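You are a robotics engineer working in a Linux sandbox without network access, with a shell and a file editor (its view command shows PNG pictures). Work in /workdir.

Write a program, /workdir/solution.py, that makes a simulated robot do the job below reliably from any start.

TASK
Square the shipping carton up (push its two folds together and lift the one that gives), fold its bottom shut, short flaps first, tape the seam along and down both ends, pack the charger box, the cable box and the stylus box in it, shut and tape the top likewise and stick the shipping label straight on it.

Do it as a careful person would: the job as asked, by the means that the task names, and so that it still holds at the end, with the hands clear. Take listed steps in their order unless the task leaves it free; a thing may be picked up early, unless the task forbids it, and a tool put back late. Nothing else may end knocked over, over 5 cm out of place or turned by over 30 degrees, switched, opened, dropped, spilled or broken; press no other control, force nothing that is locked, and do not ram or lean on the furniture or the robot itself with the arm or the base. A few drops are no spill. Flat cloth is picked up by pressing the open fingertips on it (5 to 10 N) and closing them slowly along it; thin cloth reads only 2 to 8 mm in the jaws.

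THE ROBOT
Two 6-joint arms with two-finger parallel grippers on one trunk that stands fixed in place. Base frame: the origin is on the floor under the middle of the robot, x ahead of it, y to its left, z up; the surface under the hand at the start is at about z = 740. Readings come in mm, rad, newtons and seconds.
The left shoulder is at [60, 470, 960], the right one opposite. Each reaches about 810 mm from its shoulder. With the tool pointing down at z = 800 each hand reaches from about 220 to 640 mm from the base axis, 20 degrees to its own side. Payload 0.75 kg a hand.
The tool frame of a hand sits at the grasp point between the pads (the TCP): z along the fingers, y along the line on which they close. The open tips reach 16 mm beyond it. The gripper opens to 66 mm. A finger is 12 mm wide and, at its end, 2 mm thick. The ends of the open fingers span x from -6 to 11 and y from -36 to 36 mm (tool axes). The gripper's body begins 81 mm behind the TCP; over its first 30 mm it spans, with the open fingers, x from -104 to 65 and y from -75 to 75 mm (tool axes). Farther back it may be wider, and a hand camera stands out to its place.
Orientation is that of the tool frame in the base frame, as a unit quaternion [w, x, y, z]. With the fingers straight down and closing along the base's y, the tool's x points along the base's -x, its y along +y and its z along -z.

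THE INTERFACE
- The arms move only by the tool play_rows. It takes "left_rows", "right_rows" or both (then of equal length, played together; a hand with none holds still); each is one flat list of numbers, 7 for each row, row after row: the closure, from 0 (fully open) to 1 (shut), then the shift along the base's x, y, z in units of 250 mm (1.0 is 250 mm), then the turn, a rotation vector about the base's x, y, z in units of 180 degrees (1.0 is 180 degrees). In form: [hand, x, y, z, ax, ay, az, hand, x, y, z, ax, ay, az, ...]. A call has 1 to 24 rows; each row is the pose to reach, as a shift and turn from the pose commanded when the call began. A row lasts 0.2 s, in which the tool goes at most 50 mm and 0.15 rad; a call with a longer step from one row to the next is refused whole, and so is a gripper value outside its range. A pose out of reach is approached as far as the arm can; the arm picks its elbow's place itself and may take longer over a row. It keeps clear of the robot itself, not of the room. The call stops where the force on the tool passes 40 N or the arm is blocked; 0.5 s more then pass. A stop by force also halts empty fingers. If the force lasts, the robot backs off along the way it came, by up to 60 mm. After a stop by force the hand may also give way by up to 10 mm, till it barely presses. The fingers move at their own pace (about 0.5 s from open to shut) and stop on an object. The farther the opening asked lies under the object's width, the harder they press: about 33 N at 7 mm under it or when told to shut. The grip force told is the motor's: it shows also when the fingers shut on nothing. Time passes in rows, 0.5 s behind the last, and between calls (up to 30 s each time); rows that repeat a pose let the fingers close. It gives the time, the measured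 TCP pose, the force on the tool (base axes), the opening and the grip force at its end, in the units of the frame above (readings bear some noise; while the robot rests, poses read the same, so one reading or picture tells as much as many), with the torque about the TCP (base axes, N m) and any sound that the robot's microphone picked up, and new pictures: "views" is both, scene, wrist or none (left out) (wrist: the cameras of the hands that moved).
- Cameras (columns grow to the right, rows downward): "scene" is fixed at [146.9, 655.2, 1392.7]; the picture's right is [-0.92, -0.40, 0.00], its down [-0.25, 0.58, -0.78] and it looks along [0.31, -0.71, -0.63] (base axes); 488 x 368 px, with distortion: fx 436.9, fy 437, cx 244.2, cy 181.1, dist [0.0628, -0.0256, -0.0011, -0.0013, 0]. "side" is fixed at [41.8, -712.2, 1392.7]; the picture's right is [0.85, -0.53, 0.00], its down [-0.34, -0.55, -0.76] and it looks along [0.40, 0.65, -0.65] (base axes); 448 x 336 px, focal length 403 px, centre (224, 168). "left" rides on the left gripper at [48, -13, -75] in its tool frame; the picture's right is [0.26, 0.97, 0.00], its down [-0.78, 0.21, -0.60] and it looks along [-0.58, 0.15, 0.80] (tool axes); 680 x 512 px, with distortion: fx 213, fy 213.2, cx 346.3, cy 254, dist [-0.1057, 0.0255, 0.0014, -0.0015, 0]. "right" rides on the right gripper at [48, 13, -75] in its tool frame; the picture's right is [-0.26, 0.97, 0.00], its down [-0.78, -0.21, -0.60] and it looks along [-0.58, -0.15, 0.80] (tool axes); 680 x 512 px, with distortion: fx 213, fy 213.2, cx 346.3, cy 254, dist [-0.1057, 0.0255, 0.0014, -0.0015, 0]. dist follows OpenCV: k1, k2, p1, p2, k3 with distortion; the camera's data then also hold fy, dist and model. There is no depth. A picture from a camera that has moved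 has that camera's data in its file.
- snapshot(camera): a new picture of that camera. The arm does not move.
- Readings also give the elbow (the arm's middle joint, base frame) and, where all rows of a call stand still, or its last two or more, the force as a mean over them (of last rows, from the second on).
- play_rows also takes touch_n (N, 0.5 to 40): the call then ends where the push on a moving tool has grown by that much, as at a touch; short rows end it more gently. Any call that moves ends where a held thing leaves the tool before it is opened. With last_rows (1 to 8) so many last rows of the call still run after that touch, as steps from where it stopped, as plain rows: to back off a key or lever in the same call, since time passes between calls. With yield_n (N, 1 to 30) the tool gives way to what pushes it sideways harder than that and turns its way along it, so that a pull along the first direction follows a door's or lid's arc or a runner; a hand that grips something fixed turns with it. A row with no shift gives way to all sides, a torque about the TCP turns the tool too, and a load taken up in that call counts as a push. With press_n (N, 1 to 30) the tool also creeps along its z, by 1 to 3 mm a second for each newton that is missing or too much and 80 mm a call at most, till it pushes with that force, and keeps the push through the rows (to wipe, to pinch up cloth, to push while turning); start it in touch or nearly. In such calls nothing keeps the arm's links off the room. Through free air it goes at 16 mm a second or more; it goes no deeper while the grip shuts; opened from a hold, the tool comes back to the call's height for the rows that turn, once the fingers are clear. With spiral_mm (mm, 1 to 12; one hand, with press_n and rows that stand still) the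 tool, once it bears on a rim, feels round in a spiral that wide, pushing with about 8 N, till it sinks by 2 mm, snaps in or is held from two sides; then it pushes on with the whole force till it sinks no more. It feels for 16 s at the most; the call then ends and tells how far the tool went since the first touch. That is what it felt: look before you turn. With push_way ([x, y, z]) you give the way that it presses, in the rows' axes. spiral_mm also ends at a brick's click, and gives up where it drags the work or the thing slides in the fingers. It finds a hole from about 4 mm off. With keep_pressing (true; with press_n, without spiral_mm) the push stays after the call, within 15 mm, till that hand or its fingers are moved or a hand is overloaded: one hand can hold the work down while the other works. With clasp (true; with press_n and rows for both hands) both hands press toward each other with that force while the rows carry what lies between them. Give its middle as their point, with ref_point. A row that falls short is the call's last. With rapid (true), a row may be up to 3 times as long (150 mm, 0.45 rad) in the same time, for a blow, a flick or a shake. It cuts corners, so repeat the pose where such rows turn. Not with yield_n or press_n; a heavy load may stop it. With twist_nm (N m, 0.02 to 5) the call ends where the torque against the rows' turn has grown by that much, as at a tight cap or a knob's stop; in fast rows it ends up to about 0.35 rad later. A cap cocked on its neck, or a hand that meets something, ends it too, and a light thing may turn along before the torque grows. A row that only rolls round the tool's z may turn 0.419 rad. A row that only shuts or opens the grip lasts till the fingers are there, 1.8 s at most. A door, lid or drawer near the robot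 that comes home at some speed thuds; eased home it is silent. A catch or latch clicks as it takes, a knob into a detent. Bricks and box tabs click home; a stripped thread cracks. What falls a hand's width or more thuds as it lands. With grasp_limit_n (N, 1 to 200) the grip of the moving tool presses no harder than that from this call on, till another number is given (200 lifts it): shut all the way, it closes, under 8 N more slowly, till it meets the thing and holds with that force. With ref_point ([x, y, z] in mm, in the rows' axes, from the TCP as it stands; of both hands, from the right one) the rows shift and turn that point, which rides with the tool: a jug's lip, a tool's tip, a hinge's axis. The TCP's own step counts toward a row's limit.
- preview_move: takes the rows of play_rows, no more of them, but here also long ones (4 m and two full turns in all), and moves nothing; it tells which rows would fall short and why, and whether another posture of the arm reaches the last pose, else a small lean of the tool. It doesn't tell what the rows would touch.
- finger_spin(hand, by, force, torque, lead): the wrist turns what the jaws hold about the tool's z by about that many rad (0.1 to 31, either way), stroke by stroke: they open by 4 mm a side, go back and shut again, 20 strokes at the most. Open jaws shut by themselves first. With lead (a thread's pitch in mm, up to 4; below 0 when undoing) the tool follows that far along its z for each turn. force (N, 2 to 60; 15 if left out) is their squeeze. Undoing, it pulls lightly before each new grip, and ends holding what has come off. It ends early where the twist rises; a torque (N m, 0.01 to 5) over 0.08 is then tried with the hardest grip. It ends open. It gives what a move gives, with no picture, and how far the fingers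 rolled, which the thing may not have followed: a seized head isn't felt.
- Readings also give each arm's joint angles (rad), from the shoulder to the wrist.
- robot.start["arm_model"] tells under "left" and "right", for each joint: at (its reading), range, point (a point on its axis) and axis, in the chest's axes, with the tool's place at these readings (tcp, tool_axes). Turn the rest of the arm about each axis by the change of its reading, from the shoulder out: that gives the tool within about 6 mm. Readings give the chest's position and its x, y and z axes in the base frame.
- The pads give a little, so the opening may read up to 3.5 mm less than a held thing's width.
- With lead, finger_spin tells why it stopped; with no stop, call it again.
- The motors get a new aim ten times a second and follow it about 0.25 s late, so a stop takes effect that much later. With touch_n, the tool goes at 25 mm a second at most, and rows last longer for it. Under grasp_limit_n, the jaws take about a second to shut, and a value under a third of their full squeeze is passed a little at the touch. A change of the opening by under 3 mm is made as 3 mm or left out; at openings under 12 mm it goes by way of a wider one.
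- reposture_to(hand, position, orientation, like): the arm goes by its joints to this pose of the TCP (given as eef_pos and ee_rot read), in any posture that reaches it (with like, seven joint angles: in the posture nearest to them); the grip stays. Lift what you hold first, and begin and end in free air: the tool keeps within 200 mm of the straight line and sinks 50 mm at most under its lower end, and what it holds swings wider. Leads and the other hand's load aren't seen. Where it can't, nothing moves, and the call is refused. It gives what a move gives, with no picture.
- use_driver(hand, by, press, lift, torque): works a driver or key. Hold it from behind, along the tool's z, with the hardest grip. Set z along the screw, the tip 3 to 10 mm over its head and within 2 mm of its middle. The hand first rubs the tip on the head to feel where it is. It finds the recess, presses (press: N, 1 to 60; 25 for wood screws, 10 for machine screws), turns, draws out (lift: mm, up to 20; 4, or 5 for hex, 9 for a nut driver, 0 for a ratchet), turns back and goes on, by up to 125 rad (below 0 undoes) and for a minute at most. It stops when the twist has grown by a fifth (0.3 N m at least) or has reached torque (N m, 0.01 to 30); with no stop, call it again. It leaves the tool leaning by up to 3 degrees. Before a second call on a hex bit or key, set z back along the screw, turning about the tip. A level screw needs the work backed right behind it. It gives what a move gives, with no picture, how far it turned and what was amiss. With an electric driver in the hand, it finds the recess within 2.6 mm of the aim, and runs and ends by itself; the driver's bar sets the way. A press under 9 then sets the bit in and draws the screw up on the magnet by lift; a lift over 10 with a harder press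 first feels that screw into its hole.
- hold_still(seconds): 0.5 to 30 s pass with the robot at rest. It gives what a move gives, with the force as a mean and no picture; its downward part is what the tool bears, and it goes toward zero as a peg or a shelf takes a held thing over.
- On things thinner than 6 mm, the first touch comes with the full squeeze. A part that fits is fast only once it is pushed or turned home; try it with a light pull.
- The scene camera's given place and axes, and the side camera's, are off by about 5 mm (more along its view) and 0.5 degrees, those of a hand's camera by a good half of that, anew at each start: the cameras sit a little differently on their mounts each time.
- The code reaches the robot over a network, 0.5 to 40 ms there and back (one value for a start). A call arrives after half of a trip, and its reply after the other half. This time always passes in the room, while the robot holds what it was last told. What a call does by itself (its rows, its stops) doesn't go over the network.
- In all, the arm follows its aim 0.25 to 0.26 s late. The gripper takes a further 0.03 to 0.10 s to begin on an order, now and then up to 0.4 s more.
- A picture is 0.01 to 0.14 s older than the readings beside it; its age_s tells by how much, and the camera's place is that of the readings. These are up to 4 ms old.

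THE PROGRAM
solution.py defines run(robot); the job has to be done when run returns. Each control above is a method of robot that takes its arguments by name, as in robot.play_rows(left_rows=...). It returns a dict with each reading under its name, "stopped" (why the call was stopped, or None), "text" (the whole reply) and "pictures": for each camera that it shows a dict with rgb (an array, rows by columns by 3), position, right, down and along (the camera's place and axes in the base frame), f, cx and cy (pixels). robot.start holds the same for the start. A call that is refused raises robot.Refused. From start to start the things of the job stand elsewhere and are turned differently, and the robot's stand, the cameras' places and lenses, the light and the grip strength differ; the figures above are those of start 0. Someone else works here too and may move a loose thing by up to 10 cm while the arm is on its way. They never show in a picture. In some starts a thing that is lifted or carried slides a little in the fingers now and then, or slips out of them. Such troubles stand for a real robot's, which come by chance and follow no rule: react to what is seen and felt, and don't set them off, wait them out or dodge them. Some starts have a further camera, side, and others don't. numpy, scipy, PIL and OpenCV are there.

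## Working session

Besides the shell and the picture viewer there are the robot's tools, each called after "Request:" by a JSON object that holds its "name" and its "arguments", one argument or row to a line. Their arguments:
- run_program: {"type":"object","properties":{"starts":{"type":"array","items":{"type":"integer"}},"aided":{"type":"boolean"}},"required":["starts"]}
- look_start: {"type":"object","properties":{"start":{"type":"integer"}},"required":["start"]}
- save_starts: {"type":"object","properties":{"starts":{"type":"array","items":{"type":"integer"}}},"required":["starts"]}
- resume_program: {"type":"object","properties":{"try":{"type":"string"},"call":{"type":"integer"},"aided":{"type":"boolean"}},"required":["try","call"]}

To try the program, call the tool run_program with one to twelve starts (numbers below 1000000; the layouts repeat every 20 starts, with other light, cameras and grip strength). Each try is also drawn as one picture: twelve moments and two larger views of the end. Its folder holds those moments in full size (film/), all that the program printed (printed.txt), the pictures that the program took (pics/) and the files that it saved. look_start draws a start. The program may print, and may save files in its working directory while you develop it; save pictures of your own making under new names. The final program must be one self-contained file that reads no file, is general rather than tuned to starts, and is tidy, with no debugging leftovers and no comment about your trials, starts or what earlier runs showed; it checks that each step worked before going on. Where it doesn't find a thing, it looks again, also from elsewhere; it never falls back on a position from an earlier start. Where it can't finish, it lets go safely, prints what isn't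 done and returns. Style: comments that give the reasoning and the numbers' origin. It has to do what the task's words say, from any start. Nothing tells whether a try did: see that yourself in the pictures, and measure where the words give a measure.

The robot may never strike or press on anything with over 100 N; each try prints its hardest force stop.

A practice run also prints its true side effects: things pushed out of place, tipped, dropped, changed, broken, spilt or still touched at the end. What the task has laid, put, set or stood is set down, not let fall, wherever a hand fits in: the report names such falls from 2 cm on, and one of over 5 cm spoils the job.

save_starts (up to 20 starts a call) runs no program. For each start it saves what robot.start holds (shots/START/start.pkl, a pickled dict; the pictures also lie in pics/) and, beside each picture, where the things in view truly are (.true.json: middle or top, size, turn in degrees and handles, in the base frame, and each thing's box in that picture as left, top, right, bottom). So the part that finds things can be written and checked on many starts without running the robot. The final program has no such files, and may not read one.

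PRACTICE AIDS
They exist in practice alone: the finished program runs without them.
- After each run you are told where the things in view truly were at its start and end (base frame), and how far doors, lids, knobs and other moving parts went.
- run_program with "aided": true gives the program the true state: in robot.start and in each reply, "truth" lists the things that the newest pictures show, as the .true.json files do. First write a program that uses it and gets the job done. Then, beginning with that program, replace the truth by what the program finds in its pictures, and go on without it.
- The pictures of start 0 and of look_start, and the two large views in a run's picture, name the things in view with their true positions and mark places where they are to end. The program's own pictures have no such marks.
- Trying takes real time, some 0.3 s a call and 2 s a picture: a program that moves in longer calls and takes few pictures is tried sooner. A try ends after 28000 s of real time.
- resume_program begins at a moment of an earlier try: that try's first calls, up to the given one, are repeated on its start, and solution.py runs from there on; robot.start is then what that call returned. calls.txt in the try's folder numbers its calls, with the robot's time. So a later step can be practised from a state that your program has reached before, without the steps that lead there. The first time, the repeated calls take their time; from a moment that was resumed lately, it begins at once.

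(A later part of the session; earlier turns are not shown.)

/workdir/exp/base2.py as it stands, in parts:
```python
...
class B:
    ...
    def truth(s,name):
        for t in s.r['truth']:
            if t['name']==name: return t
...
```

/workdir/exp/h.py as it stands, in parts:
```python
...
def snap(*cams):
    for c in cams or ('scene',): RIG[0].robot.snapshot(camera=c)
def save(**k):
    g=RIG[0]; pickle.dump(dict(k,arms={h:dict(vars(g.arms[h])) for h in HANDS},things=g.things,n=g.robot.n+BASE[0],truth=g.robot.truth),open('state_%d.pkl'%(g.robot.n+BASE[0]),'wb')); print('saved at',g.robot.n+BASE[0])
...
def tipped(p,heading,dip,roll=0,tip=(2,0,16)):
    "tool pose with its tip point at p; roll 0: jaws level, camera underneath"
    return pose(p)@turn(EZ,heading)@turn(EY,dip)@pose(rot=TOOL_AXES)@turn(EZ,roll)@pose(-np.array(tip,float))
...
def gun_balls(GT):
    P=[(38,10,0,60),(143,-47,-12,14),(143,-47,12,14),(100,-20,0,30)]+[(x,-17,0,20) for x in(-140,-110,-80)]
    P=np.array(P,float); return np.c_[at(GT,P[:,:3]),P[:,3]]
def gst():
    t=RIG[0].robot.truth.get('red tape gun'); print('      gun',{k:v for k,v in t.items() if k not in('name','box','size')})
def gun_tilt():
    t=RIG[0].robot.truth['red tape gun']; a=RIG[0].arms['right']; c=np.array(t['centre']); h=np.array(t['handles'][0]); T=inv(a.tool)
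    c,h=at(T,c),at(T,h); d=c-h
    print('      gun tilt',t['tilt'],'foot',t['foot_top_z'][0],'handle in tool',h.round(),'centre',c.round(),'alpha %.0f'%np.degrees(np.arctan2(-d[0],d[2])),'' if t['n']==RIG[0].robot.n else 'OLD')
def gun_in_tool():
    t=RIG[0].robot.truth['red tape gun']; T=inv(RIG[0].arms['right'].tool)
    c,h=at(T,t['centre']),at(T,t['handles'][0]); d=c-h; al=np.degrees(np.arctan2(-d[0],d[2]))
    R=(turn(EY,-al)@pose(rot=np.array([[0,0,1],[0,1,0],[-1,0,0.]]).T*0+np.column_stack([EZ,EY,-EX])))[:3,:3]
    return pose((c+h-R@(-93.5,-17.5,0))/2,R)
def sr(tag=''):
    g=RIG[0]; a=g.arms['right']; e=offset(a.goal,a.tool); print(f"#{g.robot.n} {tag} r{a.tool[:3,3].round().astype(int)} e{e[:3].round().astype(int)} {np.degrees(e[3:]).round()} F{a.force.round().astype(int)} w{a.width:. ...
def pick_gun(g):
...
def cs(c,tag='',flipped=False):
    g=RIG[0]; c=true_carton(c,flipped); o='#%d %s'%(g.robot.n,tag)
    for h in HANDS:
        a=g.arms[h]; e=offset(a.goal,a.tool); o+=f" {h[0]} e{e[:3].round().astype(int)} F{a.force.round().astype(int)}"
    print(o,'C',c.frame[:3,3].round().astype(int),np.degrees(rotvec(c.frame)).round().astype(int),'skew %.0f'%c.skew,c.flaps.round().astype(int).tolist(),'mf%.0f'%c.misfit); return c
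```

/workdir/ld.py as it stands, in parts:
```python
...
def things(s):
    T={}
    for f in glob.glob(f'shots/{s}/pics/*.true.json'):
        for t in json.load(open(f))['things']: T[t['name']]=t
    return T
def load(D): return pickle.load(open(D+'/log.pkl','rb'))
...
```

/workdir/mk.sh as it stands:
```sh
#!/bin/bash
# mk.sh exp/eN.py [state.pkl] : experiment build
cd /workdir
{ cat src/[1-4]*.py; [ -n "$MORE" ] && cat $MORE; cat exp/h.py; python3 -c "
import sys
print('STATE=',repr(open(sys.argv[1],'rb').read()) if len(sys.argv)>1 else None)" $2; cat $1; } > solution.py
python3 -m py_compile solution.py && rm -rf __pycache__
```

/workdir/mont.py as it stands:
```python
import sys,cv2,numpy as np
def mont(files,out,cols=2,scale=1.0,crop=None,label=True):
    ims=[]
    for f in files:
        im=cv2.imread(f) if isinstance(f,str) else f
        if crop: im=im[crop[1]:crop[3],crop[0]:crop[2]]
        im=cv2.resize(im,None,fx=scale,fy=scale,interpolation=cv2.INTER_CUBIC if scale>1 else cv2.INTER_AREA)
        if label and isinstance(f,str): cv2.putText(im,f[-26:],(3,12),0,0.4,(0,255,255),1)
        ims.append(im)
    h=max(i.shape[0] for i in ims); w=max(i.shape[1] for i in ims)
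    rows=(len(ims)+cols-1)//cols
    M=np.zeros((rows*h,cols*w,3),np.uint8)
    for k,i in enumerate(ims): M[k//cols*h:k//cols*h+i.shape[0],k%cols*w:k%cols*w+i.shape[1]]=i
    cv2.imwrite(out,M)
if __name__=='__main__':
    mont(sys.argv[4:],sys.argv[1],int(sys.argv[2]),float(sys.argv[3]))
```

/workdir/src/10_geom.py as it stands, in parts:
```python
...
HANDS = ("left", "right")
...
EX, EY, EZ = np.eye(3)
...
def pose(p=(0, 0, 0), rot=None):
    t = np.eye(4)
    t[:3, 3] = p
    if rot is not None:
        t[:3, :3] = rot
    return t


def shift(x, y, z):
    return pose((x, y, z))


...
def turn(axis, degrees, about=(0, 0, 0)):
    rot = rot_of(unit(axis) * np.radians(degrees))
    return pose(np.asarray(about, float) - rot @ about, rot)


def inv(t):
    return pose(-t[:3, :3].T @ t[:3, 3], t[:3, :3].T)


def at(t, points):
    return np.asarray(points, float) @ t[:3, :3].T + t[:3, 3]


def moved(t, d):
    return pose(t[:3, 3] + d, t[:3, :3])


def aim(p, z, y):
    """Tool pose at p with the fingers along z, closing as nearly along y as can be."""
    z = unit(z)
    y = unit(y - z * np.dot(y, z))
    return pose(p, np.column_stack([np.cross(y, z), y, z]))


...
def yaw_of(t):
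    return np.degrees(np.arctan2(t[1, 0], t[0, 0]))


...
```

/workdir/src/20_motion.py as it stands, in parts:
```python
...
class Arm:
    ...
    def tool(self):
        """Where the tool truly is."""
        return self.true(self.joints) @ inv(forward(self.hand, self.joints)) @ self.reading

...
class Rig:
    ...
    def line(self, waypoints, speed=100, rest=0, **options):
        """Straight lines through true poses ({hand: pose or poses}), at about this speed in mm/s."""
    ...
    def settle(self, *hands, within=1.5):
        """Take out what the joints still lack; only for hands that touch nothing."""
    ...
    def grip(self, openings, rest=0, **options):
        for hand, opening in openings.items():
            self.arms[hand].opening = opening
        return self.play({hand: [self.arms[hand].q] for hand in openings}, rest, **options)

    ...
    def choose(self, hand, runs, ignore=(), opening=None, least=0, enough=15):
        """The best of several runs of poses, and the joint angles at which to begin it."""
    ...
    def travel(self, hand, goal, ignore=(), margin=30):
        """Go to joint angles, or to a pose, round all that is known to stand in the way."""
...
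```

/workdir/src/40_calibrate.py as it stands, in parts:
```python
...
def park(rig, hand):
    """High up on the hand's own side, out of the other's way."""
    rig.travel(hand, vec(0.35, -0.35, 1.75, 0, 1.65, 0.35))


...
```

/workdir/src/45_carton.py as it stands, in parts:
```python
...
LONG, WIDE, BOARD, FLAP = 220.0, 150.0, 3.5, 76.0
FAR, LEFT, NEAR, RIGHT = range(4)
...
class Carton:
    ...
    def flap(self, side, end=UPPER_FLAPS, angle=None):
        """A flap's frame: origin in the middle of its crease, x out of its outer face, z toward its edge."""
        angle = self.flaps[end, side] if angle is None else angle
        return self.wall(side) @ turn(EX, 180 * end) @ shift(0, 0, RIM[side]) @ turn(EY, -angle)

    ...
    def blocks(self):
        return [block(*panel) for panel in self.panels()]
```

```bash
cd /workdir && ./o
```

```text
runs/032_start14
   choose right 6 6 gap 128 [0.6 0.1 1.7 0.1 1.2 0.7]
-10 -1
#6 0 l e[-5 -3  2] F[ 8 -6  1] r e[0 2 1] F[1 1 7] C [ 385 -137  866] [ 0  0 -8] skew -3 [[-2, 62, 0, 82], [0, 0, 1, 0]] mf1
#7 40 l e[-5 -3  2] F[ 8 -5  0] r e[-2  2  3] F[2 2 8] C [ 385 -137  866] [ 0  0 -8] skew -3 [[-2, 62, 0, 124], [0, 0, 1, 0]] mf1
#8 35 l e[-5 -3  2] F[ 7 -5  0] r e[-1  2  1] F[12  8 -1] C [ 385 -138  866] [ 0  0 -7] skew -3 [[-2, 62, 0, 138], [0, 0, 1, 0]] mf1
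35.2 1.2
  #9 STOP stopped in row 3 (right hand): the held thing left the tool; the commanded pose is now the measured one
#9 24 l e[-1  0 -1] F[-2  0 -1] r e[0 0 0] F[0 1 0] C [ 385 -139  868] [ 1  0 -7] skew -3 [[-2, 62, 0, 149], [0, 0, 1, 0]] mf1
25.6 1.0
  #10 STOP stopped in row 3 (right hand): the held thing left the tool; the commanded pose is now the measured one
#10 16 l e[-1  0 -1] F[-1 -1  0] r e[0 0 0] F[-1  0 -1] C [ 387 -139  868] [-1  0 -7] skew -3 [[-2, 62, 0, 162], [0, 0, 1, 0]] mf1
15.8 2.9
#11 8 l e[ 0  0 -1] F[-1  0 -1] r e[3 3 4] F[0 2 3] C [ 388 -138  868] [-1  0 -7] skew -3 [[-2, 62, 0, 172], [0, 0, 1, 0]] mf1
9.2 7.8
#12 rel l e[ 0  0 -1] F[-1  0  0] r e[3 2 4] F[ 0  0 -8] C [ 387 -139  866] [ 0  0 -7] skew -3 [[-1, 62, 0, 112], [0, 0, 1, 0]] mf1
   choose right 6 4 gap 105 [0.9 0.6 1.  0.  1.4 1. ]
10 1
#18 0 l e[0 0 0] F[0 0 0] r e[ 1 -1  4] F[4 2 7] C [ 387 -138  866] [ 0  0 -7] skew -3 [[-1, 101, 0, 96], [0, 0, 1, 0]] mf1
#19 40 l e[0 0 0] F[ 0  0 -1] r e[ 1  1 10] F[ 5  5 15] C [ 388 -139  866] [ 0  0 -7] skew -3 [[-1, 135, 0, 95], [1, 0, 0, 0]] mf1
#20 35 l e[0 1 0] F[ 4 -1  2] r e[ 2 -1  8] F[ -6 -10   6] C [ 387 -142  866] [ 0  0 -8] skew -3 [[0, 147, 0, 95], [2, 0, 0, 0]] mf1
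33.4 2.4
  #21 STOP stopped in row 3 (right hand): the held thing left the tool; the commanded pose is now the measured one
#21 24 l e[-1  0  0] F[ 3 -1  2] r e[ 0 -1  0] F[3 4 2] C [ 386 -143  867] [ 0  0 -8] skew -2 [[0, 158, 0, 95], [1, 0, 0, 0]] mf1
22.9 2.9
  #22 STOP stopped in row 2 (right hand): the held thing left the tool; the commanded pose is now the measured one
#22 16 l e[-1  0 -1] F[2 0 1] r e[0 0 0] F[ 8 10  2] C [ 385 -144  867] [ 0  0 -8] skew -3 [[0, 169, 0, 95], [1, 0, 0, 0]] mf1
14.4 3.6
#24 rel l e[-1  0 -1] F[-2  0 -2] r e[ 3 -3  6] F[ 0  1 -7] C [ 386 -140  866] [ 0  0 -8] skew -3 [[0, 103, 0, 95], [1, 0, 0, 0]] mf1
#26 later l e[-1  0 -1] F[-2  0 -2] r e[ 3 -3  6] F[ 0  1 -7] C [ 386 -140  866] [ 0  0 -8] skew -3 [[0, 103, 0, 95], [1, 0, 0, 0]] mf1
saved at 165
```

```bash
cd /workdir
cat > exp/e21.py <<'EOF'
def main(g,S):
    snap('scene'); c=Carton(None); vars(c).update(S['c']); g.things['carton']=c.blocks()
    y0=yaw_of(c.frame); g.grip({'right':0})
    def P(side,f,hd,dip,roll):
        F=c.flap(side,angle=f)
        return tipped(at(F,(BOARD/2+2,0,55)),y0+hd,dip,roll,(2,0,14))
    A=list(range(-20,101,10)); runs={}
    for h,side,hds,dips in(('left',NEAR,(-65,-50),(40,45)),('right',FAR,(115,130,150),(45,55,65))):
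        runs[h],q=g.choose(h,[[P(side,f,y,d,r) for f in A] for y in hds for d in dips for r in(0,90,-90,180)],ignore=['carton','arm']); g.travel(h,q)
    g.settle(*HANDS)
    k0=1
    for top in(30,70,100):
        k=A.index(top)+1
        ok=g.line({h:runs[h][k0:k] for h in HANDS},speed=60); c1=cs(c,top); k0=k
        if not ok: return
    g.robot.hold_still(seconds=10)
    g.line({h:runs[h][k-1:4:-1]+[moved(runs[h][4],(0,0,50))] for h in HANDS},speed=80); snap('scene'); c=cs(c1,'rel')
    g.things['carton']=c.blocks(); save(c=vars(c))
    def H(z,y=20,roll=0): return c.frame@tipped((0,y,52.25+z),-90,45,roll,(4,0,16))
    g.grip({'left':66}); park(g,'right')
    R,q=g.choose('left',[[H(70,roll=r),H(0,roll=r)] for r in(0,180)],ignore=['carton']); g.travel('left',q); g.settle('left'); cs(c,'above')
    for z in(20,0,-5): g.line({'left':moved(R[1],(0,0,z))}); c1=cs(c,z)
    snap('left','scene'); c=cs(c1,'held'); g.things['carton']=c.blocks(); save(c=vars(c))
    F=pick_gun(g); GT=gun_in_tool(); print(GT); g.arms['right'].load=gun_balls(GT); cs(c,'gun'); save(c=vars(c),GT=GT,F=F)
EOF
./mk.sh exp/e21.py runs/032_start14/state_165.pkl
```

```text
(no output)
```

Request:
{"name": "resume_program", "arguments": {
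  "try": "032_start14",
  "call": 165,
  "aided": true
}}

```text
start 14: the program ran to its end; ended at 356 s after 15 calls; force stops 0; side effects: none; picture: runs/033_start14/film.png
truly, at the start (base frame, mm): shipping carton middle [424.0, -91.0, 742.0], turned -92.0 degrees; charger box middle [356.0, 84.0, 758.0], turned 37.0 degrees; shipping carton inside top [380.0, -89.0, 818.0], turned -92.0 degrees; cable box middle [357.0, 255.0, 752.0], turned 98.0 degrees; stylus box middle [258.0, 123.0, 751.0], turned -97.0 degrees; shipping label middle [526.0, 179.0, 815.0], turned -107.0 degrees; shipping carton left bottom flap middle [341.0, -53.0, 748.0], turned to 0.0 degrees (shut 90.0, open 0.0); shipping carton front bottom flap middle [335.0, -88.0, 742.0], turned to 0.0 degrees (shut 90.0, open 0.0); shipping carton left wall middle [426.0, -56.0, 748.0], turned to 2.0 degrees (shut 90.0, open 0.0); label feeder middle [551.0, 172.0, 777.0], turned -107.0 degrees; shipping carton back bottom flap middle [330.0, -238.0, 751.0], turned to 0.0 degrees (shut 90.0, open 0.0); shipping carton back wall middle [419.0, -241.0, 751.0], turned to 178.0 degrees (shut 90.0, open 0.0); shipping carton left top flap middle [510.0, -59.0, 748.0], turned to 0.0 degrees (shut 90.0, open 0.0); shipping carton front top flap middle [513.0, -94.0, 742.0], turned to 0.0 degrees (shut 90.0, open 0.0); shipping carton back top flap middle [508.0, -244.0, 751.0], turned to 0.0 degrees (shut 90.0, open 0.0); leaflet middle [704.0, -155.0, 873.0], turned -108.0 degrees
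truly, at the end (base frame, mm): shipping carton middle [302.0, -127.0, 866.0], turned -99.0 degrees; charger box middle [253.0, 292.0, 758.0], turned -1.0 degrees; shipping carton inside top [378.0, -140.0, 911.0], turned -99.0 degrees; cable box middle [357.0, 255.0, 752.0], turned 98.0 degrees; stylus box middle [258.0, 123.0, 751.0], turned -97.0 degrees; shipping label middle [526.0, 179.0, 815.0], turned -107.0 degrees; shipping carton front bottom flap middle [332.0, -132.0, 940.0], turned to 53.2 degrees (shut 90.0, open 0.0); shipping carton back bottom flap middle [422.0, -153.0, 940.0], turned to 53.1 degrees (shut 90.0, open 0.0); shipping carton left bottom flap middle [388.0, -69.0, 905.0], turned to 102.9 degrees (shut 90.0, open 0.0); shipping carton right bottom flap middle [367.0, -216.0, 910.0], turned to 94.7 degrees (shut 90.0, open 0.0); shipping carton left wall middle [395.0, -32.0, 866.0], turned to 87.6 degrees (shut 90.0, open 0.0); shipping carton back wall middle [453.0, -158.0, 866.0], turned to 92.4 degrees (shut 90.0, open 0.0); shipping carton right wall middle [360.0, -253.0, 866.0], turned to 87.6 degrees (shut 90.0, open 0.0); shipping carton front top flap middle [303.0, -128.0, 778.0], turned to 2.1 degrees (shut 90.0, open 0.0); shipping carton left top flap middle [395.0, -32.0, 782.0], turned to -0.0 degrees (shut 90.0, open 0.0); shipping carton right top flap middle [359.0, -253.0, 782.0], turned to 0.0 degrees (shut 90.0, open 0.0)
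truly, parts that move: shipping carton left bottom flap turns from 90 (shut) to 0 (open) degrees: 0 at the start, 0 to 168.7 on the way, 102.9 at the end; shipping carton front bottom flap turns from 90 (shut) to 0 (open) degrees: 0 at the start, -0.2 to 90.6 on the way, 53.2 at the end; shipping carton left wall turns from 90 (shut) to 0 (open) degrees: 2 at the start, 2 to 87.7 on the way, 87.6 at the end; shipping carton back bottom flap turns from 90 (shut) to 0 (open) degrees: 0 at the start, -1.5 to 90.5 on the way, 53.1 at the end; shipping carton back wall turns from 90 (shut) to 0 (open) degrees: 178 at the start, 92.3 to 178 on the way, 92.4 at the end; shipping carton left top flap turns from 90 (shut) to 0 (open) degrees: 0 at the start, 0 to 0 on the way, -0 at the end; shipping carton front top flap turns from 90 (shut) to 0 (open) degrees: 0 at the start, 0 to 5.7 on the way, 2.1 at the end; shipping carton back top flap turns from 90 (shut) to 0 (open) degrees: 0 at the start, -1.5 to 1.6 on the way, -0.8 at the end
EXC
```

```bash
cd /workdir && ./o
```

```text
runs/033_start14
   choose left 16 16 gap 160 [1.2 0.5 1.3 0.1 0.6 1.3]
   choose right 36 26 gap 89 [0.5 0.6 1.  0.4 1.6 1.4]
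#8 30 l e[-18  -8   1] F[-15  18  -1] r e[ 8 -5 -1] F[25 10  2] C [ 382 -144  867] [ 0  0 -9] skew -3 [[20, 103, 21, 95], [1, 0, 2, 0]] mf1
#9 70 l e[-11  -8   8] F[-7  2  6] r e[ 5 -5  6] F[21  7  5] C [ 379 -144  866] [ 0  0 -9] skew -3 [[58, 103, 62, 95], [0, 0, 5, 0]] mf1
#10 100 l e[-3 -4  8] F[ 1 -6  8] r e[ 1 -3 11] F[11 -1 21] C [ 378 -143  866] [ 0  0 -9] skew -2 [[90, 103, 90, 95], [-1, 0, 6, 0]] mf0
#13 rel l e[ 0 -1 -3] F[ 0  2 -8] r e[-1  2 -1] F[-18 -10  -7] C [ 377 -143  866] [ 0  0 -9] skew -2 [[53, 103, 53, 95], [-1, 0, 2, 0]] mf1
saved at 178
   choose left 2 0 gap -inf None
Traceback (most recent call last):
  File "solution.py", line 796, in run
    try: main(g,S)
         ~~~~^^^^^
  File "solution.py", line 896, in main
    R,q=g.choose('left',[[H(70,roll=r),H(0,roll=r)] for r in(0,180)],ignore=['carton']); g.travel('left',q); g.settle('left'); cs(c,'above')
        ~~~~~~~~^^^^^^^^^^^^^^^^^^^^^^^^^^^^^^^^^^^^^^^^^^^^^^^^^^^^^^^^^^^^^^^^^^^^^^^
  File "solution.py", line 425, in choose
    raise Failed("the %s hand has no room" % hand)
<run_path>.Failed: the left hand has no room
```

```bash
cd /workdir
cat > exp/e22.py <<'EOF'
def main(g,S):
    snap('scene'); c=Carton(None); vars(c).update(S['c']); g.things['carton']=c.blocks()
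    def H(z,dip,roll,y=20): return c.frame@tipped((0,y,52.25+z),-90,dip,roll,(4,0,16))
    g.grip({'left':66}); park(g,'right')
    R,q=g.choose('left',[[H(70,d,r),H(0,d,r)] for r in(0,180) for d in(40,45,50,55,60)],ignore=['carton']); g.travel('left',q); g.settle('left'); cs(c,'above'); print(R[1])
    for z in(20,0,-5): g.line({'left':moved(R[1],(0,0,z))}); c1=cs(c,z)
    snap('left','scene'); c=cs(c1,'held'); g.things['carton']=c.blocks(); save(c=vars(c))
    F=pick_gun(g); GT=gun_in_tool(); print(GT); g.arms['right'].load=gun_balls(GT); cs(c,'gun'); save(c=vars(c),GT=GT,F=F)
EOF
./mk.sh exp/e22.py runs/033_start14/state_178.pkl; cat exp/e10.py exp/e11.py
```

```text
def main(g,S):
    truth_things(g); a=g.arms['right']; F=pick_gun(g); GT=gun_in_tool(); print(GT); a.load=gun_balls(GT)
    def U(p,phi,hd=-20): # roller centre at p; travel toward -y turned by hd; phi: handle leads
        return pose(p)@turn(EZ,hd)@turn(EX,phi)@pose(rot=np.column_stack([-EZ,EY,EX]))@shift(-143,47,0)@inv(GT)
    p0=vec(440,-360,752); d=direction(-110,0)
    runs=[[tipped((400,-370,770),hd,dip,r,(20,0,dd))] for hd in(-45,-55,-65) for dip in(25,35) for r in(0,180,90,-90) for dd in(110,150,190)]
    run,q=g.choose('left',runs,least=8); g.travel('left',q)
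    g.line({'right':[moved(a.goal,(0,0,20)),U(p0+(0,0,40),0)]}); g.settle('right'); sr('over'); snap('left'); gun_tilt(); GT=gun_in_tool()
    g.line({'right':U(p0+(0,0,10),0)}); g.settle('right'); sr('10'); save(GT=GT,F=F)
    g.line({'right':U(p0+(0,0,-4),0)},speed=30); sr('press'); snap('left'); gun_tilt()
    for s in(20,50,100): g.line({'right':U(p0+(0,0,-4)+d*s,0)},speed=50); sr(s); gun_tilt()
    snap('left'); p1=p0+d*100; save(GT=GT,F=F)
    g.line({'right':U(p1+(0,0,30)+d*30,0)},speed=50); sr('lift'); snap('left'); gun_tilt()
    for phi in(30,50,70): g.line({'right':U(p1+(0,0,30)+d*30,phi)},speed=100); sr(phi); snap('left'); gun_tilt()
    g.line({'right':U(p1+(0,0,30)+d*60,70)},speed=100); sr('pull'); snap('left','scene'); print(g.robot.truth.keys())
def main(g,S):
    a=g.arms['right']; GT=S['GT']; F=S['F']; flat=flat_pose(422.5,-166,-2)
    c=g.robot.truth['shipping carton']; flat=tpose('shipping carton')@turn(EZ,90)@shift(0,-75,-2); print(flat)
    def U(p,phi,hd=-2): return pose(p)@turn(EZ,hd)@turn(EX,phi)@pose(rot=np.column_stack([-EZ,EY,EX]))@shift(-143,47,0)@inv(GT)
    g.line({'right':moved(a.goal,(-40,-50,70))}); T=a.goal
    for t in(30,50,70,80):
        g.line({'right':turn(T[:3,1],-t,T[:3,3])@T}); gun_tilt()
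    GT=gun_in_tool(); a.load=gun_balls(GT); g.line({'right':U(vec(420,-380,830),0)}); gun_tilt(); GT=gun_in_tool()
    g.grip({'left':0})
    runs=[[moved(T,(0,0,60)),T] for T in[flat@tipped((-60,70,11),hd,dip,r) for hd in(-70,-80) for dip in(45,50) for r in(180,90,-90,150,-150)]]
    run,q=g.choose('left',runs,least=0); g.travel('left',q); g.settle('left'); g.line({'left':moved(run[1],(0,0,-6))}); st('hold')
    p0=at(flat,(0,-40,12.5+12)); d=-flat[:3,1]
    g.line({'right':[U(p0+(0,0,40),0),U(p0+(0,0,10),0)]}); g.settle('right'); sr('10'); save(GT=GT,F=F,flat=flat)
    g.line({'right':U(p0+(0,0,-6),0)},speed=30); sr('press'); snap('left'); gun_tilt()
    for s in(20,50,100): g.line({'right':U(p0+(0,0,-6)+d*s,0)},speed=50); sr(s); gun_tilt()
    snap('left'); p1=p0+d*100; save(GT=GT,F=F,flat=flat)
    g.line({'right':U(p1+(0,0,30)+d*30,0)},speed=50); sr('lift'); snap('left'); gun_tilt()
    for phi in(30,70): g.line({'right':U(p1+(0,0,30)+d*30,phi)},speed=100); sr(phi); snap('left'); gun_tilt()
    snap('scene')
```

Request:
{"name": "resume_program", "arguments": {
  "try": "033_start14",
  "call": 178,
  "aided": true
}}

```text
start 14: the program ran to its end; ended at 376 s after 19 calls; force stops 0; side effects: ship carton back bottom is still touched; ship carton front bottom is still touched; ship gun is still touched; picture: runs/034_start14/film.png
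truly, at the start (base frame, mm): shipping carton middle [424.0, -91.0, 742.0], turned -92.0 degrees; charger box middle [356.0, 84.0, 758.0], turned 37.0 degrees; shipping carton inside top [380.0, -89.0, 818.0], turned -92.0 degrees; cable box middle [357.0, 255.0, 752.0], turned 98.0 degrees; stylus box middle [258.0, 123.0, 751.0], turned -97.0 degrees; shipping label middle [526.0, 179.0, 815.0], turned -107.0 degrees; shipping carton left bottom flap middle [341.0, -53.0, 748.0], turned to 0.0 degrees (shut 90.0, open 0.0); shipping carton front bottom flap middle [335.0, -88.0, 742.0], turned to 0.0 degrees (shut 90.0, open 0.0); shipping carton left wall middle [426.0, -56.0, 748.0], turned to 2.0 degrees (shut 90.0, open 0.0); label feeder middle [551.0, 172.0, 777.0], turned -107.0 degrees; shipping carton back bottom flap middle [330.0, -238.0, 751.0], turned to 0.0 degrees (shut 90.0, open 0.0); shipping carton back wall middle [419.0, -241.0, 751.0], turned to 178.0 degrees (shut 90.0, open 0.0); shipping carton left top flap middle [510.0, -59.0, 748.0], turned to 0.0 degrees (shut 90.0, open 0.0); shipping carton front top flap middle [513.0, -94.0, 742.0], turned to 0.0 degrees (shut 90.0, open 0.0); shipping carton back top flap middle [508.0, -244.0, 751.0], turned to 0.0 degrees (shut 90.0, open 0.0); leaflet middle [704.0, -155.0, 873.0], turned -108.0 degrees
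truly, at the end (base frame, mm): shipping carton middle [303.0, -127.0, 866.0], turned -99.0 degrees; charger box middle [253.0, 292.0, 758.0], turned -1.0 degrees; shipping carton inside top [379.0, -140.0, 911.0], turned -99.0 degrees; cable box middle [357.0, 255.0, 752.0], turned 98.0 degrees; stylus box middle [258.0, 123.0, 751.0], turned -97.0 degrees; shipping label middle [526.0, 179.0, 815.0], turned -107.0 degrees; shipping carton left bottom flap middle [389.0, -69.0, 905.0], turned to 102.9 degrees (shut 90.0, open 0.0); shipping carton back bottom flap middle [416.0, -152.0, 922.0], turned to 82.9 degrees (shut 90.0, open 0.0); shipping carton front bottom flap middle [340.0, -134.0, 921.0], turned to 84.2 degrees (shut 90.0, open 0.0); shipping carton left wall middle [396.0, -32.0, 866.0], turned to 87.6 degrees (shut 90.0, open 0.0); shipping carton back wall middle [453.0, -158.0, 866.0], turned to 92.4 degrees (shut 90.0, open 0.0); shipping carton right bottom flap middle [368.0, -216.0, 910.0], turned to 94.7 degrees (shut 90.0, open 0.0); red tape gun middle [569.0, -479.0, 937.0], turned 3.0 degrees; shipping carton right wall middle [360.0, -253.0, 866.0], turned to 87.6 degrees (shut 90.0, open 0.0); shipping carton left top flap middle [396.0, -32.0, 782.0], turned to -0.0 degrees (shut 90.0, open 0.0); shipping carton back top flap middle [453.0, -158.0, 778.0], turned to -0.1 degrees (shut 90.0, open 0.0)
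truly, parts that move: shipping carton left bottom flap turns from 90 (shut) to 0 (open) degrees: 0 at the start, 0 to 103 on the way, 102.9 at the end; shipping carton front bottom flap turns from 90 (shut) to 0 (open) degrees: 0 at the start, -0.2 to 90.6 on the way, 84.2 at the end; shipping carton left wall turns from 90 (shut) to 0 (open) degrees: 2 at the start, 2 to 87.7 on the way, 87.6 at the end; shipping carton back bottom flap turns from 90 (shut) to 0 (open) degrees: 0 at the start, 0 to 90.5 on the way, 82.9 at the end; shipping carton back wall turns from 90 (shut) to 0 (open) degrees: 178 at the start, 92.3 to 178 on the way, 92.4 at the end; shipping carton left top flap turns from 90 (shut) to 0 (open) degrees: 0 at the start, 0 to 0 on the way, -0 at the end; shipping carton front top flap turns from 90 (shut) to 0 (open) degrees: 0 at the start, 0 to 5.7 on the way, 1.5 at the end; shipping carton back top flap turns from 90 (shut) to 0 (open) degrees: 0 at the start, -1.5 to 1.1 on the way, -0.1 at the end
```

```bash
cd /workdir && ./o
```

```text
runs/034_start14
   choose left 10 2 gap 148 [0.9 0.8 0.8 0.7 1.  2.1]
#5 above l e[ 0 -1 -1] F[-17  19  -4] r e[ 3  4 -2] F[9 4 4] C [ 377 -143  866] [ 0  0 -9] skew -2 [[53, 103, 53, 95], [-1, 0, 2, 0]] mf1
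[[  -0.1   -1.    -0.1  382.8]
 [  -0.6    0.2   -0.8 -108.3]
 [   0.8    0.    -0.6  925.9]
 [   0.     0.     0.     1. ]]
#6 20 l e[1 0 8] F[ 2 -3  8] r e[ 3  4 -2] F[8 3 4] C [ 378 -143  866] [ 0  0 -9] skew -2 [[59, 103, 62, 95], [0, 0, 2, 0]] mf1
#7 0 l e[ 0  0 15] F[ 4 -5 10] r e[ 3  4 -2] F[9 3 3] C [ 378 -143  866] [ 0  0 -9] skew -2 [[74, 103, 76, 95], [0, 0, 2, 0]] mf1
#8 -5 l e[ 1 -1 17] F[ 5 -4 12] r e[ 3  4 -2] F[7 3 4] C [ 378 -143  866] [ 0  0 -9] skew -2 [[78, 103, 80, 95], [0, 0, 2, 0]] mf1
#10 held l e[ 1 -1 17] F[ 5 -4 12] r e[ 3  4 -2] F[7 3 4] C [ 378 -143  866] [ 0  0 -9] skew -2 [[78, 103, 80, 95], [0, 0, 2, 0]] mf1
saved at 188
   choose right 1 1 gap 72 [-0.2 -0.1  2.4 -0.1  0.8 -0.4]
      gun tilt 61 foot 786.0 handle in tool [12. -3. -4.] centre [-34.  14.  78.] alpha 29 
[[ -0.5   0.   -0.9 -33.6]
 [  0.    1.    0.   14.5]
 [  0.9   0.   -0.5  77.6]
 [  0.    0.    0.    1. ]]
#19 gun l e[ 1  0 13] F[ 0 -1  9] r e[ 13  -6 -12] F[ -7   0 -11] C [ 378 -143  866] [ 0  0 -9] skew -2 [[83, 103, 84, 95], [0, 0, 2, 0]] mf1
saved at 197
```

```bash
cd /workdir
cat > exp/e23.py <<'EOF'
def main(g,S):
    a=g.arms['right']; c=Carton(None); vars(c).update(S['c'])
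    g.line({'left':moved(g.arms['left'].goal,(0,0,-15))}); snap('scene'); c=cs(c,'held'); g.things['carton']=c.blocks()
    g.line({'right':moved(a.goal,(-40,0,40))}); T=a.goal; print(T)
    T=aim(T[:3,3],-EZ,T[:3,1])
    for t in(0,40,70):
        g.line({'right':turn(T[:3,1],-t,T[:3,3])@T}); gun_tilt()
    g.line({'right':turn(T[:3,1],-40,T[:3,3])@T}); gun_tilt()
    GT=gun_in_tool(); a.load=gun_balls(GT)
    def U(y,z,phi): return c.frame@shift(0,y,52.25+z)@turn(EX,phi)@pose(rot=np.column_stack([-EZ,EY,EX]))@shift(-143,47,0)@inv(GT)
    g.line({'right':[moved(a.goal,(0,0,150)),U(-40,60,30)]}); g.settle('right'); sr('over'); snap('scene'); gun_tilt(); GT=gun_in_tool(); save(c=vars(c),GT=GT,F=S['F'])
    g.line({'right':U(-40,2,30)},speed=30); cs(c,'press'); gun_tilt()
    for y in(-60,-100):
        g.line({'right':U(y,2,30)},speed=40); cs(c,y); gun_tilt()
    snap('left','scene')
    g.line({'right':U(-130,40,30)},speed=40); cs(c,'off'); snap('left','right','scene'); print(g.robot.truth.keys()); gst()
EOF
./mk.sh exp/e23.py runs/034_start14/state_197.pkl
```

```text
(no output)
```

Request:
{"name": "resume_program", "arguments": {
  "try": "034_start14",
  "call": 197,
  "aided": true
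}}

```text
start 14: the program ran to its end; ended at 398 s after 20 calls; force stops 0; side effects: ship carton back bottom is still touched; ship carton front bottom is still touched; ship gun is still touched; picture: runs/035_start14/film.png
truly, at the start (base frame, mm): shipping carton middle [424.0, -91.0, 742.0], turned -92.0 degrees; charger box middle [356.0, 84.0, 758.0], turned 37.0 degrees; shipping carton inside top [380.0, -89.0, 818.0], turned -92.0 degrees; cable box middle [357.0, 255.0, 752.0], turned 98.0 degrees; stylus box middle [258.0, 123.0, 751.0], turned -97.0 degrees; shipping label middle [526.0, 179.0, 815.0], turned -107.0 degrees; shipping carton left bottom flap middle [341.0, -53.0, 748.0], turned to 0.0 degrees (shut 90.0, open 0.0); shipping carton front bottom flap middle [335.0, -88.0, 742.0], turned to 0.0 degrees (shut 90.0, open 0.0); shipping carton left wall middle [426.0, -56.0, 748.0], turned to 2.0 degrees (shut 90.0, open 0.0); label feeder middle [551.0, 172.0, 777.0], turned -107.0 degrees; shipping carton back bottom flap middle [330.0, -238.0, 751.0], turned to 0.0 degrees (shut 90.0, open 0.0); shipping carton back wall middle [419.0, -241.0, 751.0], turned to 178.0 degrees (shut 90.0, open 0.0); shipping carton left top flap middle [510.0, -59.0, 748.0], turned to 0.0 degrees (shut 90.0, open 0.0); shipping carton front top flap middle [513.0, -94.0, 742.0], turned to 0.0 degrees (shut 90.0, open 0.0); shipping carton back top flap middle [508.0, -244.0, 751.0], turned to 0.0 degrees (shut 90.0, open 0.0); leaflet middle [704.0, -155.0, 873.0], turned -108.0 degrees
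truly, at the end (base frame, mm): shipping carton middle [303.0, -127.0, 866.0], turned -99.0 degrees; charger box middle [253.0, 292.0, 758.0], turned -1.0 degrees; shipping carton inside top [378.0, -140.0, 911.0], turned -99.0 degrees; cable box middle [357.0, 255.0, 752.0], turned 98.0 degrees; stylus box middle [258.0, 123.0, 751.0], turned -97.0 degrees; shipping label middle [526.0, 179.0, 815.0], turned -107.0 degrees; shipping carton back bottom flap middle [416.0, -152.0, 917.0], turned to 90.4 degrees (shut 90.0, open 0.0); shipping carton left bottom flap middle [389.0, -69.0, 905.0], turned to 102.9 degrees (shut 90.0, open 0.0); shipping carton front bottom flap middle [340.0, -134.0, 917.0], turned to 90.6 degrees (shut 90.0, open 0.0); shipping carton back wall middle [453.0, -158.0, 866.0], turned to 92.4 degrees (shut 90.0, open 0.0); shipping carton left wall middle [396.0, -32.0, 866.0], turned to 87.6 degrees (shut 90.0, open 0.0); shipping carton right bottom flap middle [368.0, -216.0, 910.0], turned to 94.7 degrees (shut 90.0, open 0.0); red tape gun middle [352.0, -304.0, 1107.0], turned 81.0 degrees; shipping carton right wall middle [360.0, -253.0, 866.0], turned to 87.6 degrees (shut 90.0, open 0.0); shipping carton left top flap middle [396.0, -32.0, 782.0], turned to -0.0 degrees (shut 90.0, open 0.0); shipping carton back top flap middle [453.0, -158.0, 778.0], turned to -0.1 degrees (shut 90.0, open 0.0)
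truly, parts that move: shipping carton left bottom flap turns from 90 (shut) to 0 (open) degrees: 0 at the start, 0 to 102.9 on the way, 102.9 at the end; shipping carton front bottom flap turns from 90 (shut) to 0 (open) degrees: 0 at the start, 0 to 90.6 on the way, 90.6 at the end; shipping carton left wall turns from 90 (shut) to 0 (open) degrees: 2 at the start, 2 to 87.6 on the way, 87.6 at the end; shipping carton back bottom flap turns from 90 (shut) to 0 (open) degrees: 0 at the start, 0 to 90.4 on the way, 90.4 at the end; shipping carton back wall turns from 90 (shut) to 0 (open) degrees: 178 at the start, 92.4 to 178 on the way, 92.4 at the end; shipping carton left top flap turns from 90 (shut) to 0 (open) degrees: 0 at the start, 0 to 0 on the way, -0 at the end; shipping carton front top flap turns from 90 (shut) to 0 (open) degrees: 0 at the start, 0 to 2.1 on the way, 1.5 at the end; shipping carton back top flap turns from 90 (shut) to 0 (open) degrees: 0 at the start, -0.8 to 0 on the way, -0.1 at the end
```

```bash
cd /workdir && ./o; ./pv 6 3 0.8
```

```text
runs/035_start14
#2 held l e[ 3 -2 23] F[ 6 -6 14] r e[ 13  -6 -11] F[ -7  -1 -11] C [ 378 -143  866] [ 0  0 -9] skew -2 [[89, 103, 91, 95], [0, 0, 2, 0]] mf1
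[[  -1.    -0.2    0.   483.5]
 [  -0.2    1.     0.  -488.1]
 [  -0.     0.    -1.  1066.6]
 [   0.     0.     0.     1. ]]
      gun tilt 62 foot 818.0 handle in tool [13. -3. -3.] centre [-32.  14.  79.] alpha 29 
      gun tilt 59 foot 830.0 handle in tool [ 2. -3. -7.] centre [15. 14. 87.] alpha -8 
      gun tilt 64 foot 816.0 handle in tool [-5. -4. -3.] centre [53. 13. 69.] alpha -39 
      gun tilt 89 foot 816.0 handle in tool [-6. -3. -2.] centre [52. 15. 70.] alpha -39 
#10 over r[ 353 -270 1194] e[-1 -1  0] [-0.  0. -0.] F[7 9 4] w21.8
      gun tilt 90 foot 964.0 handle in tool [-8. -1. -3.] centre [50. 18. 70.] alpha -39 
saved at 208
  #12 heard: rip
#12 press l e[ 2 -3 23] F[ 1 -1 13] r e[-3 -5  8] F[7 7 7] C [ 378 -143  866] [ 0  0 -9] skew -2 [[90, 103, 91, 95], [0, 0, 2, 0]] mf1
      gun tilt 89 foot 913.0 handle in tool [-7. -0. -3.] centre [51. 18. 70.] alpha -39 
#13 -60 l e[ 2 -3 22] F[ 0 -1 14] r e[-3 -3  7] F[6 9 6] C [ 378 -143  866] [ 0  0 -9] skew -2 [[90, 103, 91, 95], [0, 0, 2, 0]] mf1
      gun tilt 89 foot 913.0 handle in tool [-7. -1. -3.] centre [50. 18. 70.] alpha -38 
  #14 heard: rip
#14 -100 l e[ 2 -3 22] F[ 1  0 13] r e[-3 -3  7] F[7 7 5] C [ 378 -143  866] [ 0  0 -9] skew -2 [[90, 103, 91, 95], [0, 0, 2, 0]] mf1
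      gun tilt 89 foot 913.0 handle in tool [-8. -0. -3.] centre [50. 17. 70.] alpha -38 
  #17 heard: rip
#17 off l e[ 2 -3 23] F[ 1 -1 14] r e[-1 -2  0] F[  3   4 -11] C [ 378 -143  866] [ 0  0 -9] skew -2 [[90, 103, 91, 95], [0, 0, 2, 0]] mf1
dict_keys(['shipping carton', 'charger box', 'cable box', 'stylus box', 'shipping label', 'shipping carton left bottom flap', 'shipping carton back bottom flap', 'shipping carton front bottom flap', 'shipping carton left wall', 'shipping carton back wall', 'shipping carton right bottom flap', 'red tape gun', 'shipping carton right wall', 'shipping carton left top flap', 'shipping carton back top flap', 'shipping carton front top flap', 'shipping carton inside', 'shipping carton right top flap', 'label feeder', 'leaflet'])
      gun {'centre': [352.0, -304.0, 1107.0], 'yaw': 81.0, 'tilt': 90, 'foot_top_z': [943.0, 1270.0], 'handles': [[342.0, -366.0, 1178.0]], 'n': 20}
```

View /workdir/v/a.png

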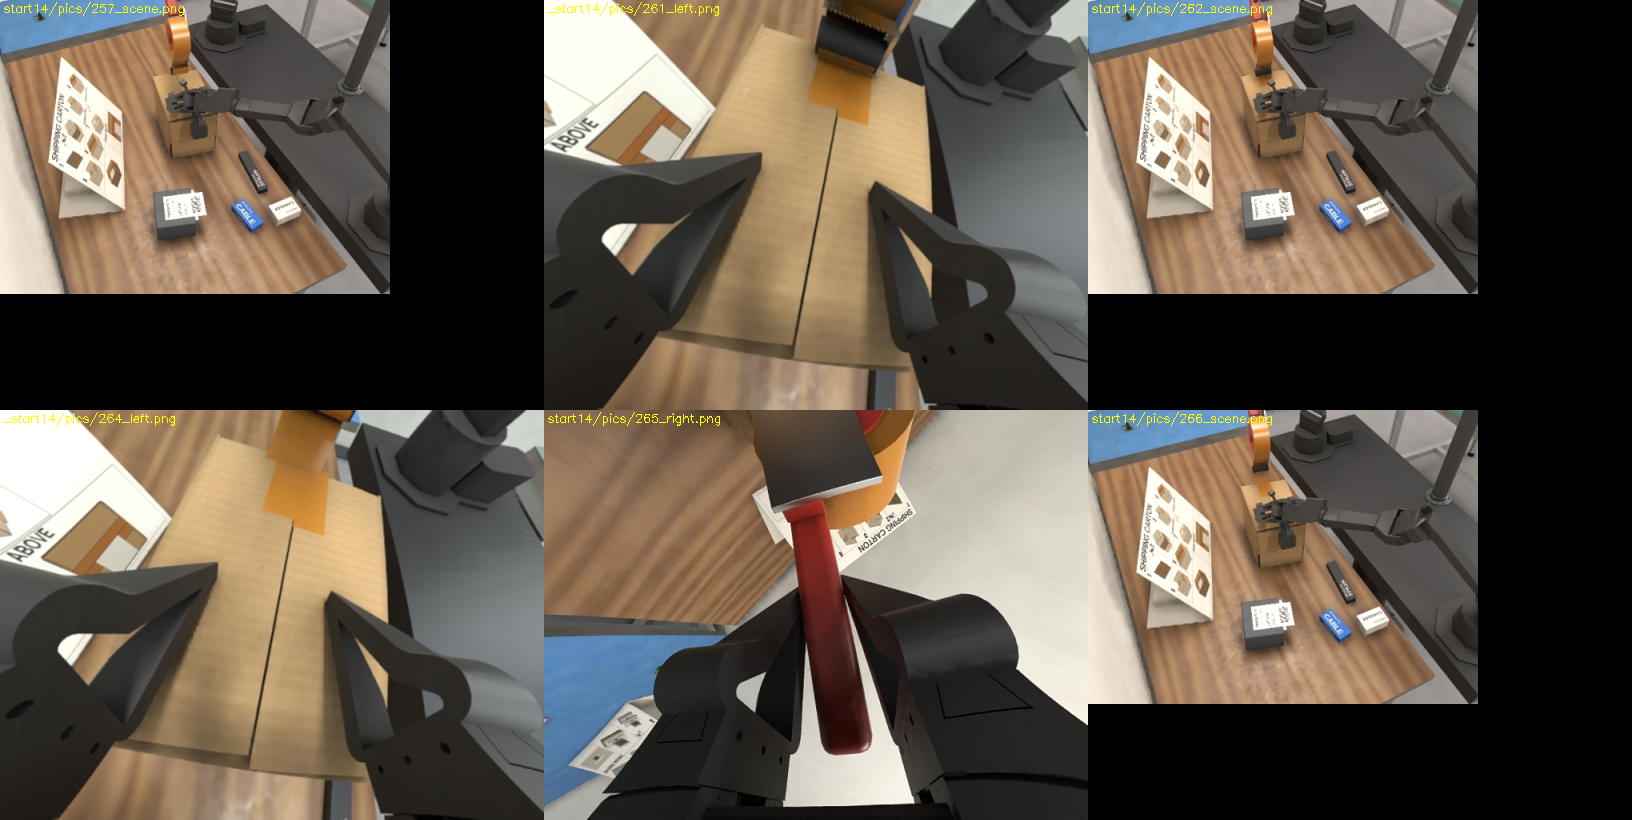

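```bash
cd /workdir && ls runs/035_start14/pics | tail -20; grep -l rip runs/*/out.txt; python3 -c "
from ld import *
for D in sorted(glob.glob('runs/02*')):
    try: L=load(D)
    except Exception: continue
    print(D,[(d['n'],l) for d in L for l in d['text'].split('\n') if 'heard' in l])
L=load('runs/035_start14'); print(L[13]['text']); print(L[13].keys())"
```

```text
246_scene.json
246_scene.png
248_scene.json
248_scene.png
257_scene.json
257_scene.png
261_left.json
261_left.png
262_scene.json
262_scene.png
264_left.json
264_left.png
265_right.json
265_right.png
266_scene.json
266_scene.png
runs/011_start14/out.txt
runs/019_start14/out.txt
runs/020_start14/out.txt
runs/029_start14/out.txt
runs/030_start14/out.txt
runs/035_start14/out.txt
runs/020_start14 []
runs/021_start14 []
runs/022_start14 []
runs/023_start14 []
runs/024_start14 []
runs/025_start14 []
runs/026_start14 []
runs/027_start14 []
runs/028_start14 []
runs/029_start14 []
t: 396.3
left_eef_pos: [385.5, -113.9, 924.2]
left_ee_rot: [-0.319, -0.572, 0.698, -0.291]
left_force: [1.0, -0.4, 13.3]
left_torque: [-0.04, 0.18, -0.09]
left_opening: 66.0
left_finger_force: 0.1
left_joint angles: [0.89, 0.829, 0.0, 0.974, 0.864, 0.853, 1.834]
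left_elbow: [223.9, 266.9, 1119.1]
right_eef_pos: [343.4, -330.6, 1144.1]
right_ee_rot: [0.37, 0.129, 0.898, 0.201]
right_force: [7.4, 6.6, 4.9]
right_torque: [0.15, -0.3, 0.06]
right_opening: 21.8
right_finger_force: 24.0
right_joint angles: [0.553, -0.646, 0.0, 2.091, -0.202, 0.846, 0.902]
right_elbow: [-52.9, -540.0, 1235.0]
right joints allow a turn about the tool's z of: [2.094, -3.84]
chest position: [-0.0, -0.1, 960.1]
chest axes: [[1.0, 0.0, 0.0002], [0.0, 1.0, -0.0001], [-0.0002, 0.0001, 1.0]]
heard: rip
dict_keys(['stopped', 'text', 't', 'left_eef_pos', 'left_ee_rot', 'left_force', 'left_torque', 'left_opening', 'left_finger_force', 'left_joint angles', 'left_elbow', 'right_eef_pos', 'right_ee_rot', 'right_force', 'right_torque', 'right_opening', 'right_finger_force', 'right_joint angles', 'right_elbow', "right joints allow a turn about the tool's z of", 'chest position', 'chest axes', 'heard', 'truth', 'pictures', 'n', 'call', 'err'])
```

```bash
cd /workdir
cat > exp/e24.py <<'EOF'
def main(g,S):
    a=g.arms['right']; c=Carton(None); vars(c).update(S['c']); GT=S['GT']; snap('scene')
    def U(y,z,phi): return c.frame@shift(0,y,52.25+z)@turn(EX,phi)@pose(rot=np.column_stack([-EZ,EY,EX]))@shift(-143,47,0)@inv(GT)
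    def rol(): 
        p=at(inv(c.frame)@a.tool@GT,(143,-47,0))-(0,0,52.25); print('      roller',p, g.reply.get('heard'))
    g.line({'right':U(-40,5,30)},speed=30); cs(c,'press'); rol()
    g.line({'right':U(-108,5,50)},speed=40); cs(c,'edge'); rol()
    g.line({'right':[U(-113.5-7*np.sin(t),5*np.cos(t),50+t*10) for t in(.4,.8,1.2,1.57)]},speed=30); cs(c,'round'); rol()
    g.line({'right':U(-120.5,-55,65)},speed=40); cs(c,'down'); rol(); gun_tilt(); snap('right'); save(c=vars(c),GT=GT,F=S['F'])
    for phi in(50,40,30,20):
        g.line({'right':U(-120.5,-55,phi)},speed=60); cs(c,phi); rol()
    g.line({'right':U(-170,-55,20)},speed=60); cs(c,'away'); rol(); snap('left')
    g.line({'right':U(-200,40,20)},speed=60); cs(c,'up'); rol(); snap('left')
    g.line({'left':moved(g.arms['left'].goal,(0,0,70))}); snap('left','scene'); cs(c,'free')
EOF
./mk.sh exp/e24.py runs/035_start14/state_208.pkl
```

```text
(no output)
```

Request:
{"name": "resume_program", "arguments": {
  "try": "035_start14",
  "call": 208,
  "aided": true
}}

```text
start 14: the program ran to its end; ended at 416 s after 17 calls; force stops 0; side effects: ship gun is still touched; picture: runs/036_start14/film.png
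truly, at the start (base frame, mm): shipping carton middle [424.0, -91.0, 742.0], turned -92.0 degrees; charger box middle [356.0, 84.0, 758.0], turned 37.0 degrees; shipping carton inside top [380.0, -89.0, 818.0], turned -92.0 degrees; cable box middle [357.0, 255.0, 752.0], turned 98.0 degrees; stylus box middle [258.0, 123.0, 751.0], turned -97.0 degrees; shipping label middle [526.0, 179.0, 815.0], turned -107.0 degrees; shipping carton left bottom flap middle [341.0, -53.0, 748.0], turned to 0.0 degrees (shut 90.0, open 0.0); shipping carton front bottom flap middle [335.0, -88.0, 742.0], turned to 0.0 degrees (shut 90.0, open 0.0); shipping carton left wall middle [426.0, -56.0, 748.0], turned to 2.0 degrees (shut 90.0, open 0.0); label feeder middle [551.0, 172.0, 777.0], turned -107.0 degrees; shipping carton back bottom flap middle [330.0, -238.0, 751.0], turned to 0.0 degrees (shut 90.0, open 0.0); shipping carton back wall middle [419.0, -241.0, 751.0], turned to 178.0 degrees (shut 90.0, open 0.0); shipping carton left top flap middle [510.0, -59.0, 748.0], turned to 0.0 degrees (shut 90.0, open 0.0); shipping carton front top flap middle [513.0, -94.0, 742.0], turned to 0.0 degrees (shut 90.0, open 0.0); shipping carton back top flap middle [508.0, -244.0, 751.0], turned to 0.0 degrees (shut 90.0, open 0.0); leaflet middle [704.0, -155.0, 873.0], turned -108.0 degrees
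truly, at the end (base frame, mm): shipping carton middle [305.0, -93.0, 866.0], turned -101.0 degrees; charger box middle [253.0, 292.0, 758.0], turned -1.0 degrees; shipping carton inside top [381.0, -108.0, 911.0], turned -101.0 degrees; cable box middle [357.0, 255.0, 752.0], turned 98.0 degrees; stylus box middle [258.0, 123.0, 751.0], turned -97.0 degrees; shipping label middle [526.0, 179.0, 815.0], turned -107.0 degrees; shipping carton back bottom flap middle [425.0, -123.0, 940.0], turned to 53.3 degrees (shut 90.0, open 0.0); shipping carton front bottom flap middle [335.0, -99.0, 940.0], turned to 53.5 degrees (shut 90.0, open 0.0); shipping carton right bottom flap middle [367.0, -183.0, 910.0], turned to 94.7 degrees (shut 90.0, open 0.0); shipping carton left bottom flap middle [393.0, -37.0, 905.0], turned to 103.0 degrees (shut 90.0, open 0.0); red tape gun middle [332.0, -347.0, 1108.0], turned 96.0 degrees; shipping carton back wall middle [455.0, -129.0, 866.0], turned to 92.6 degrees (shut 90.0, open 0.0); shipping carton left wall middle [402.0, -1.0, 866.0], turned to 87.4 degrees (shut 90.0, open 0.0); shipping carton right wall middle [358.0, -220.0, 866.0], turned to 87.4 degrees (shut 90.0, open 0.0); shipping carton back top flap middle [455.0, -129.0, 778.0], turned to -0.2 degrees (shut 90.0, open 0.0); shipping carton front top flap middle [306.0, -93.0, 778.0], turned to 1.5 degrees (shut 90.0, open 0.0)
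truly, parts that move: shipping carton left bottom flap turns from 90 (shut) to 0 (open) degrees: 0 at the start, 0 to 104.5 on the way, 103 at the end; shipping carton front bottom flap turns from 90 (shut) to 0 (open) degrees: 0 at the start, 0 to 90.7 on the way, 53.5 at the end; shipping carton left wall turns from 90 (shut) to 0 (open) degrees: 2 at the start, 2 to 87.6 on the way, 87.4 at the end; shipping carton back bottom flap turns from 90 (shut) to 0 (open) degrees: 0 at the start, 0 to 90.4 on the way, 53.3 at the end; shipping carton back wall turns from 90 (shut) to 0 (open) degrees: 178 at the start, 92.4 to 178 on the way, 92.6 at the end; shipping carton left top flap turns from 90 (shut) to 0 (open) degrees: 0 at the start, 0 to 0 on the way, -0 at the end; shipping carton front top flap turns from 90 (shut) to 0 (open) degrees: 0 at the start, 0 to 3.3 on the way, 1.5 at the end; shipping carton back top flap turns from 90 (shut) to 0 (open) degrees: 0 at the start, -2 to 0.3 on the way, -0.2 at the end
```

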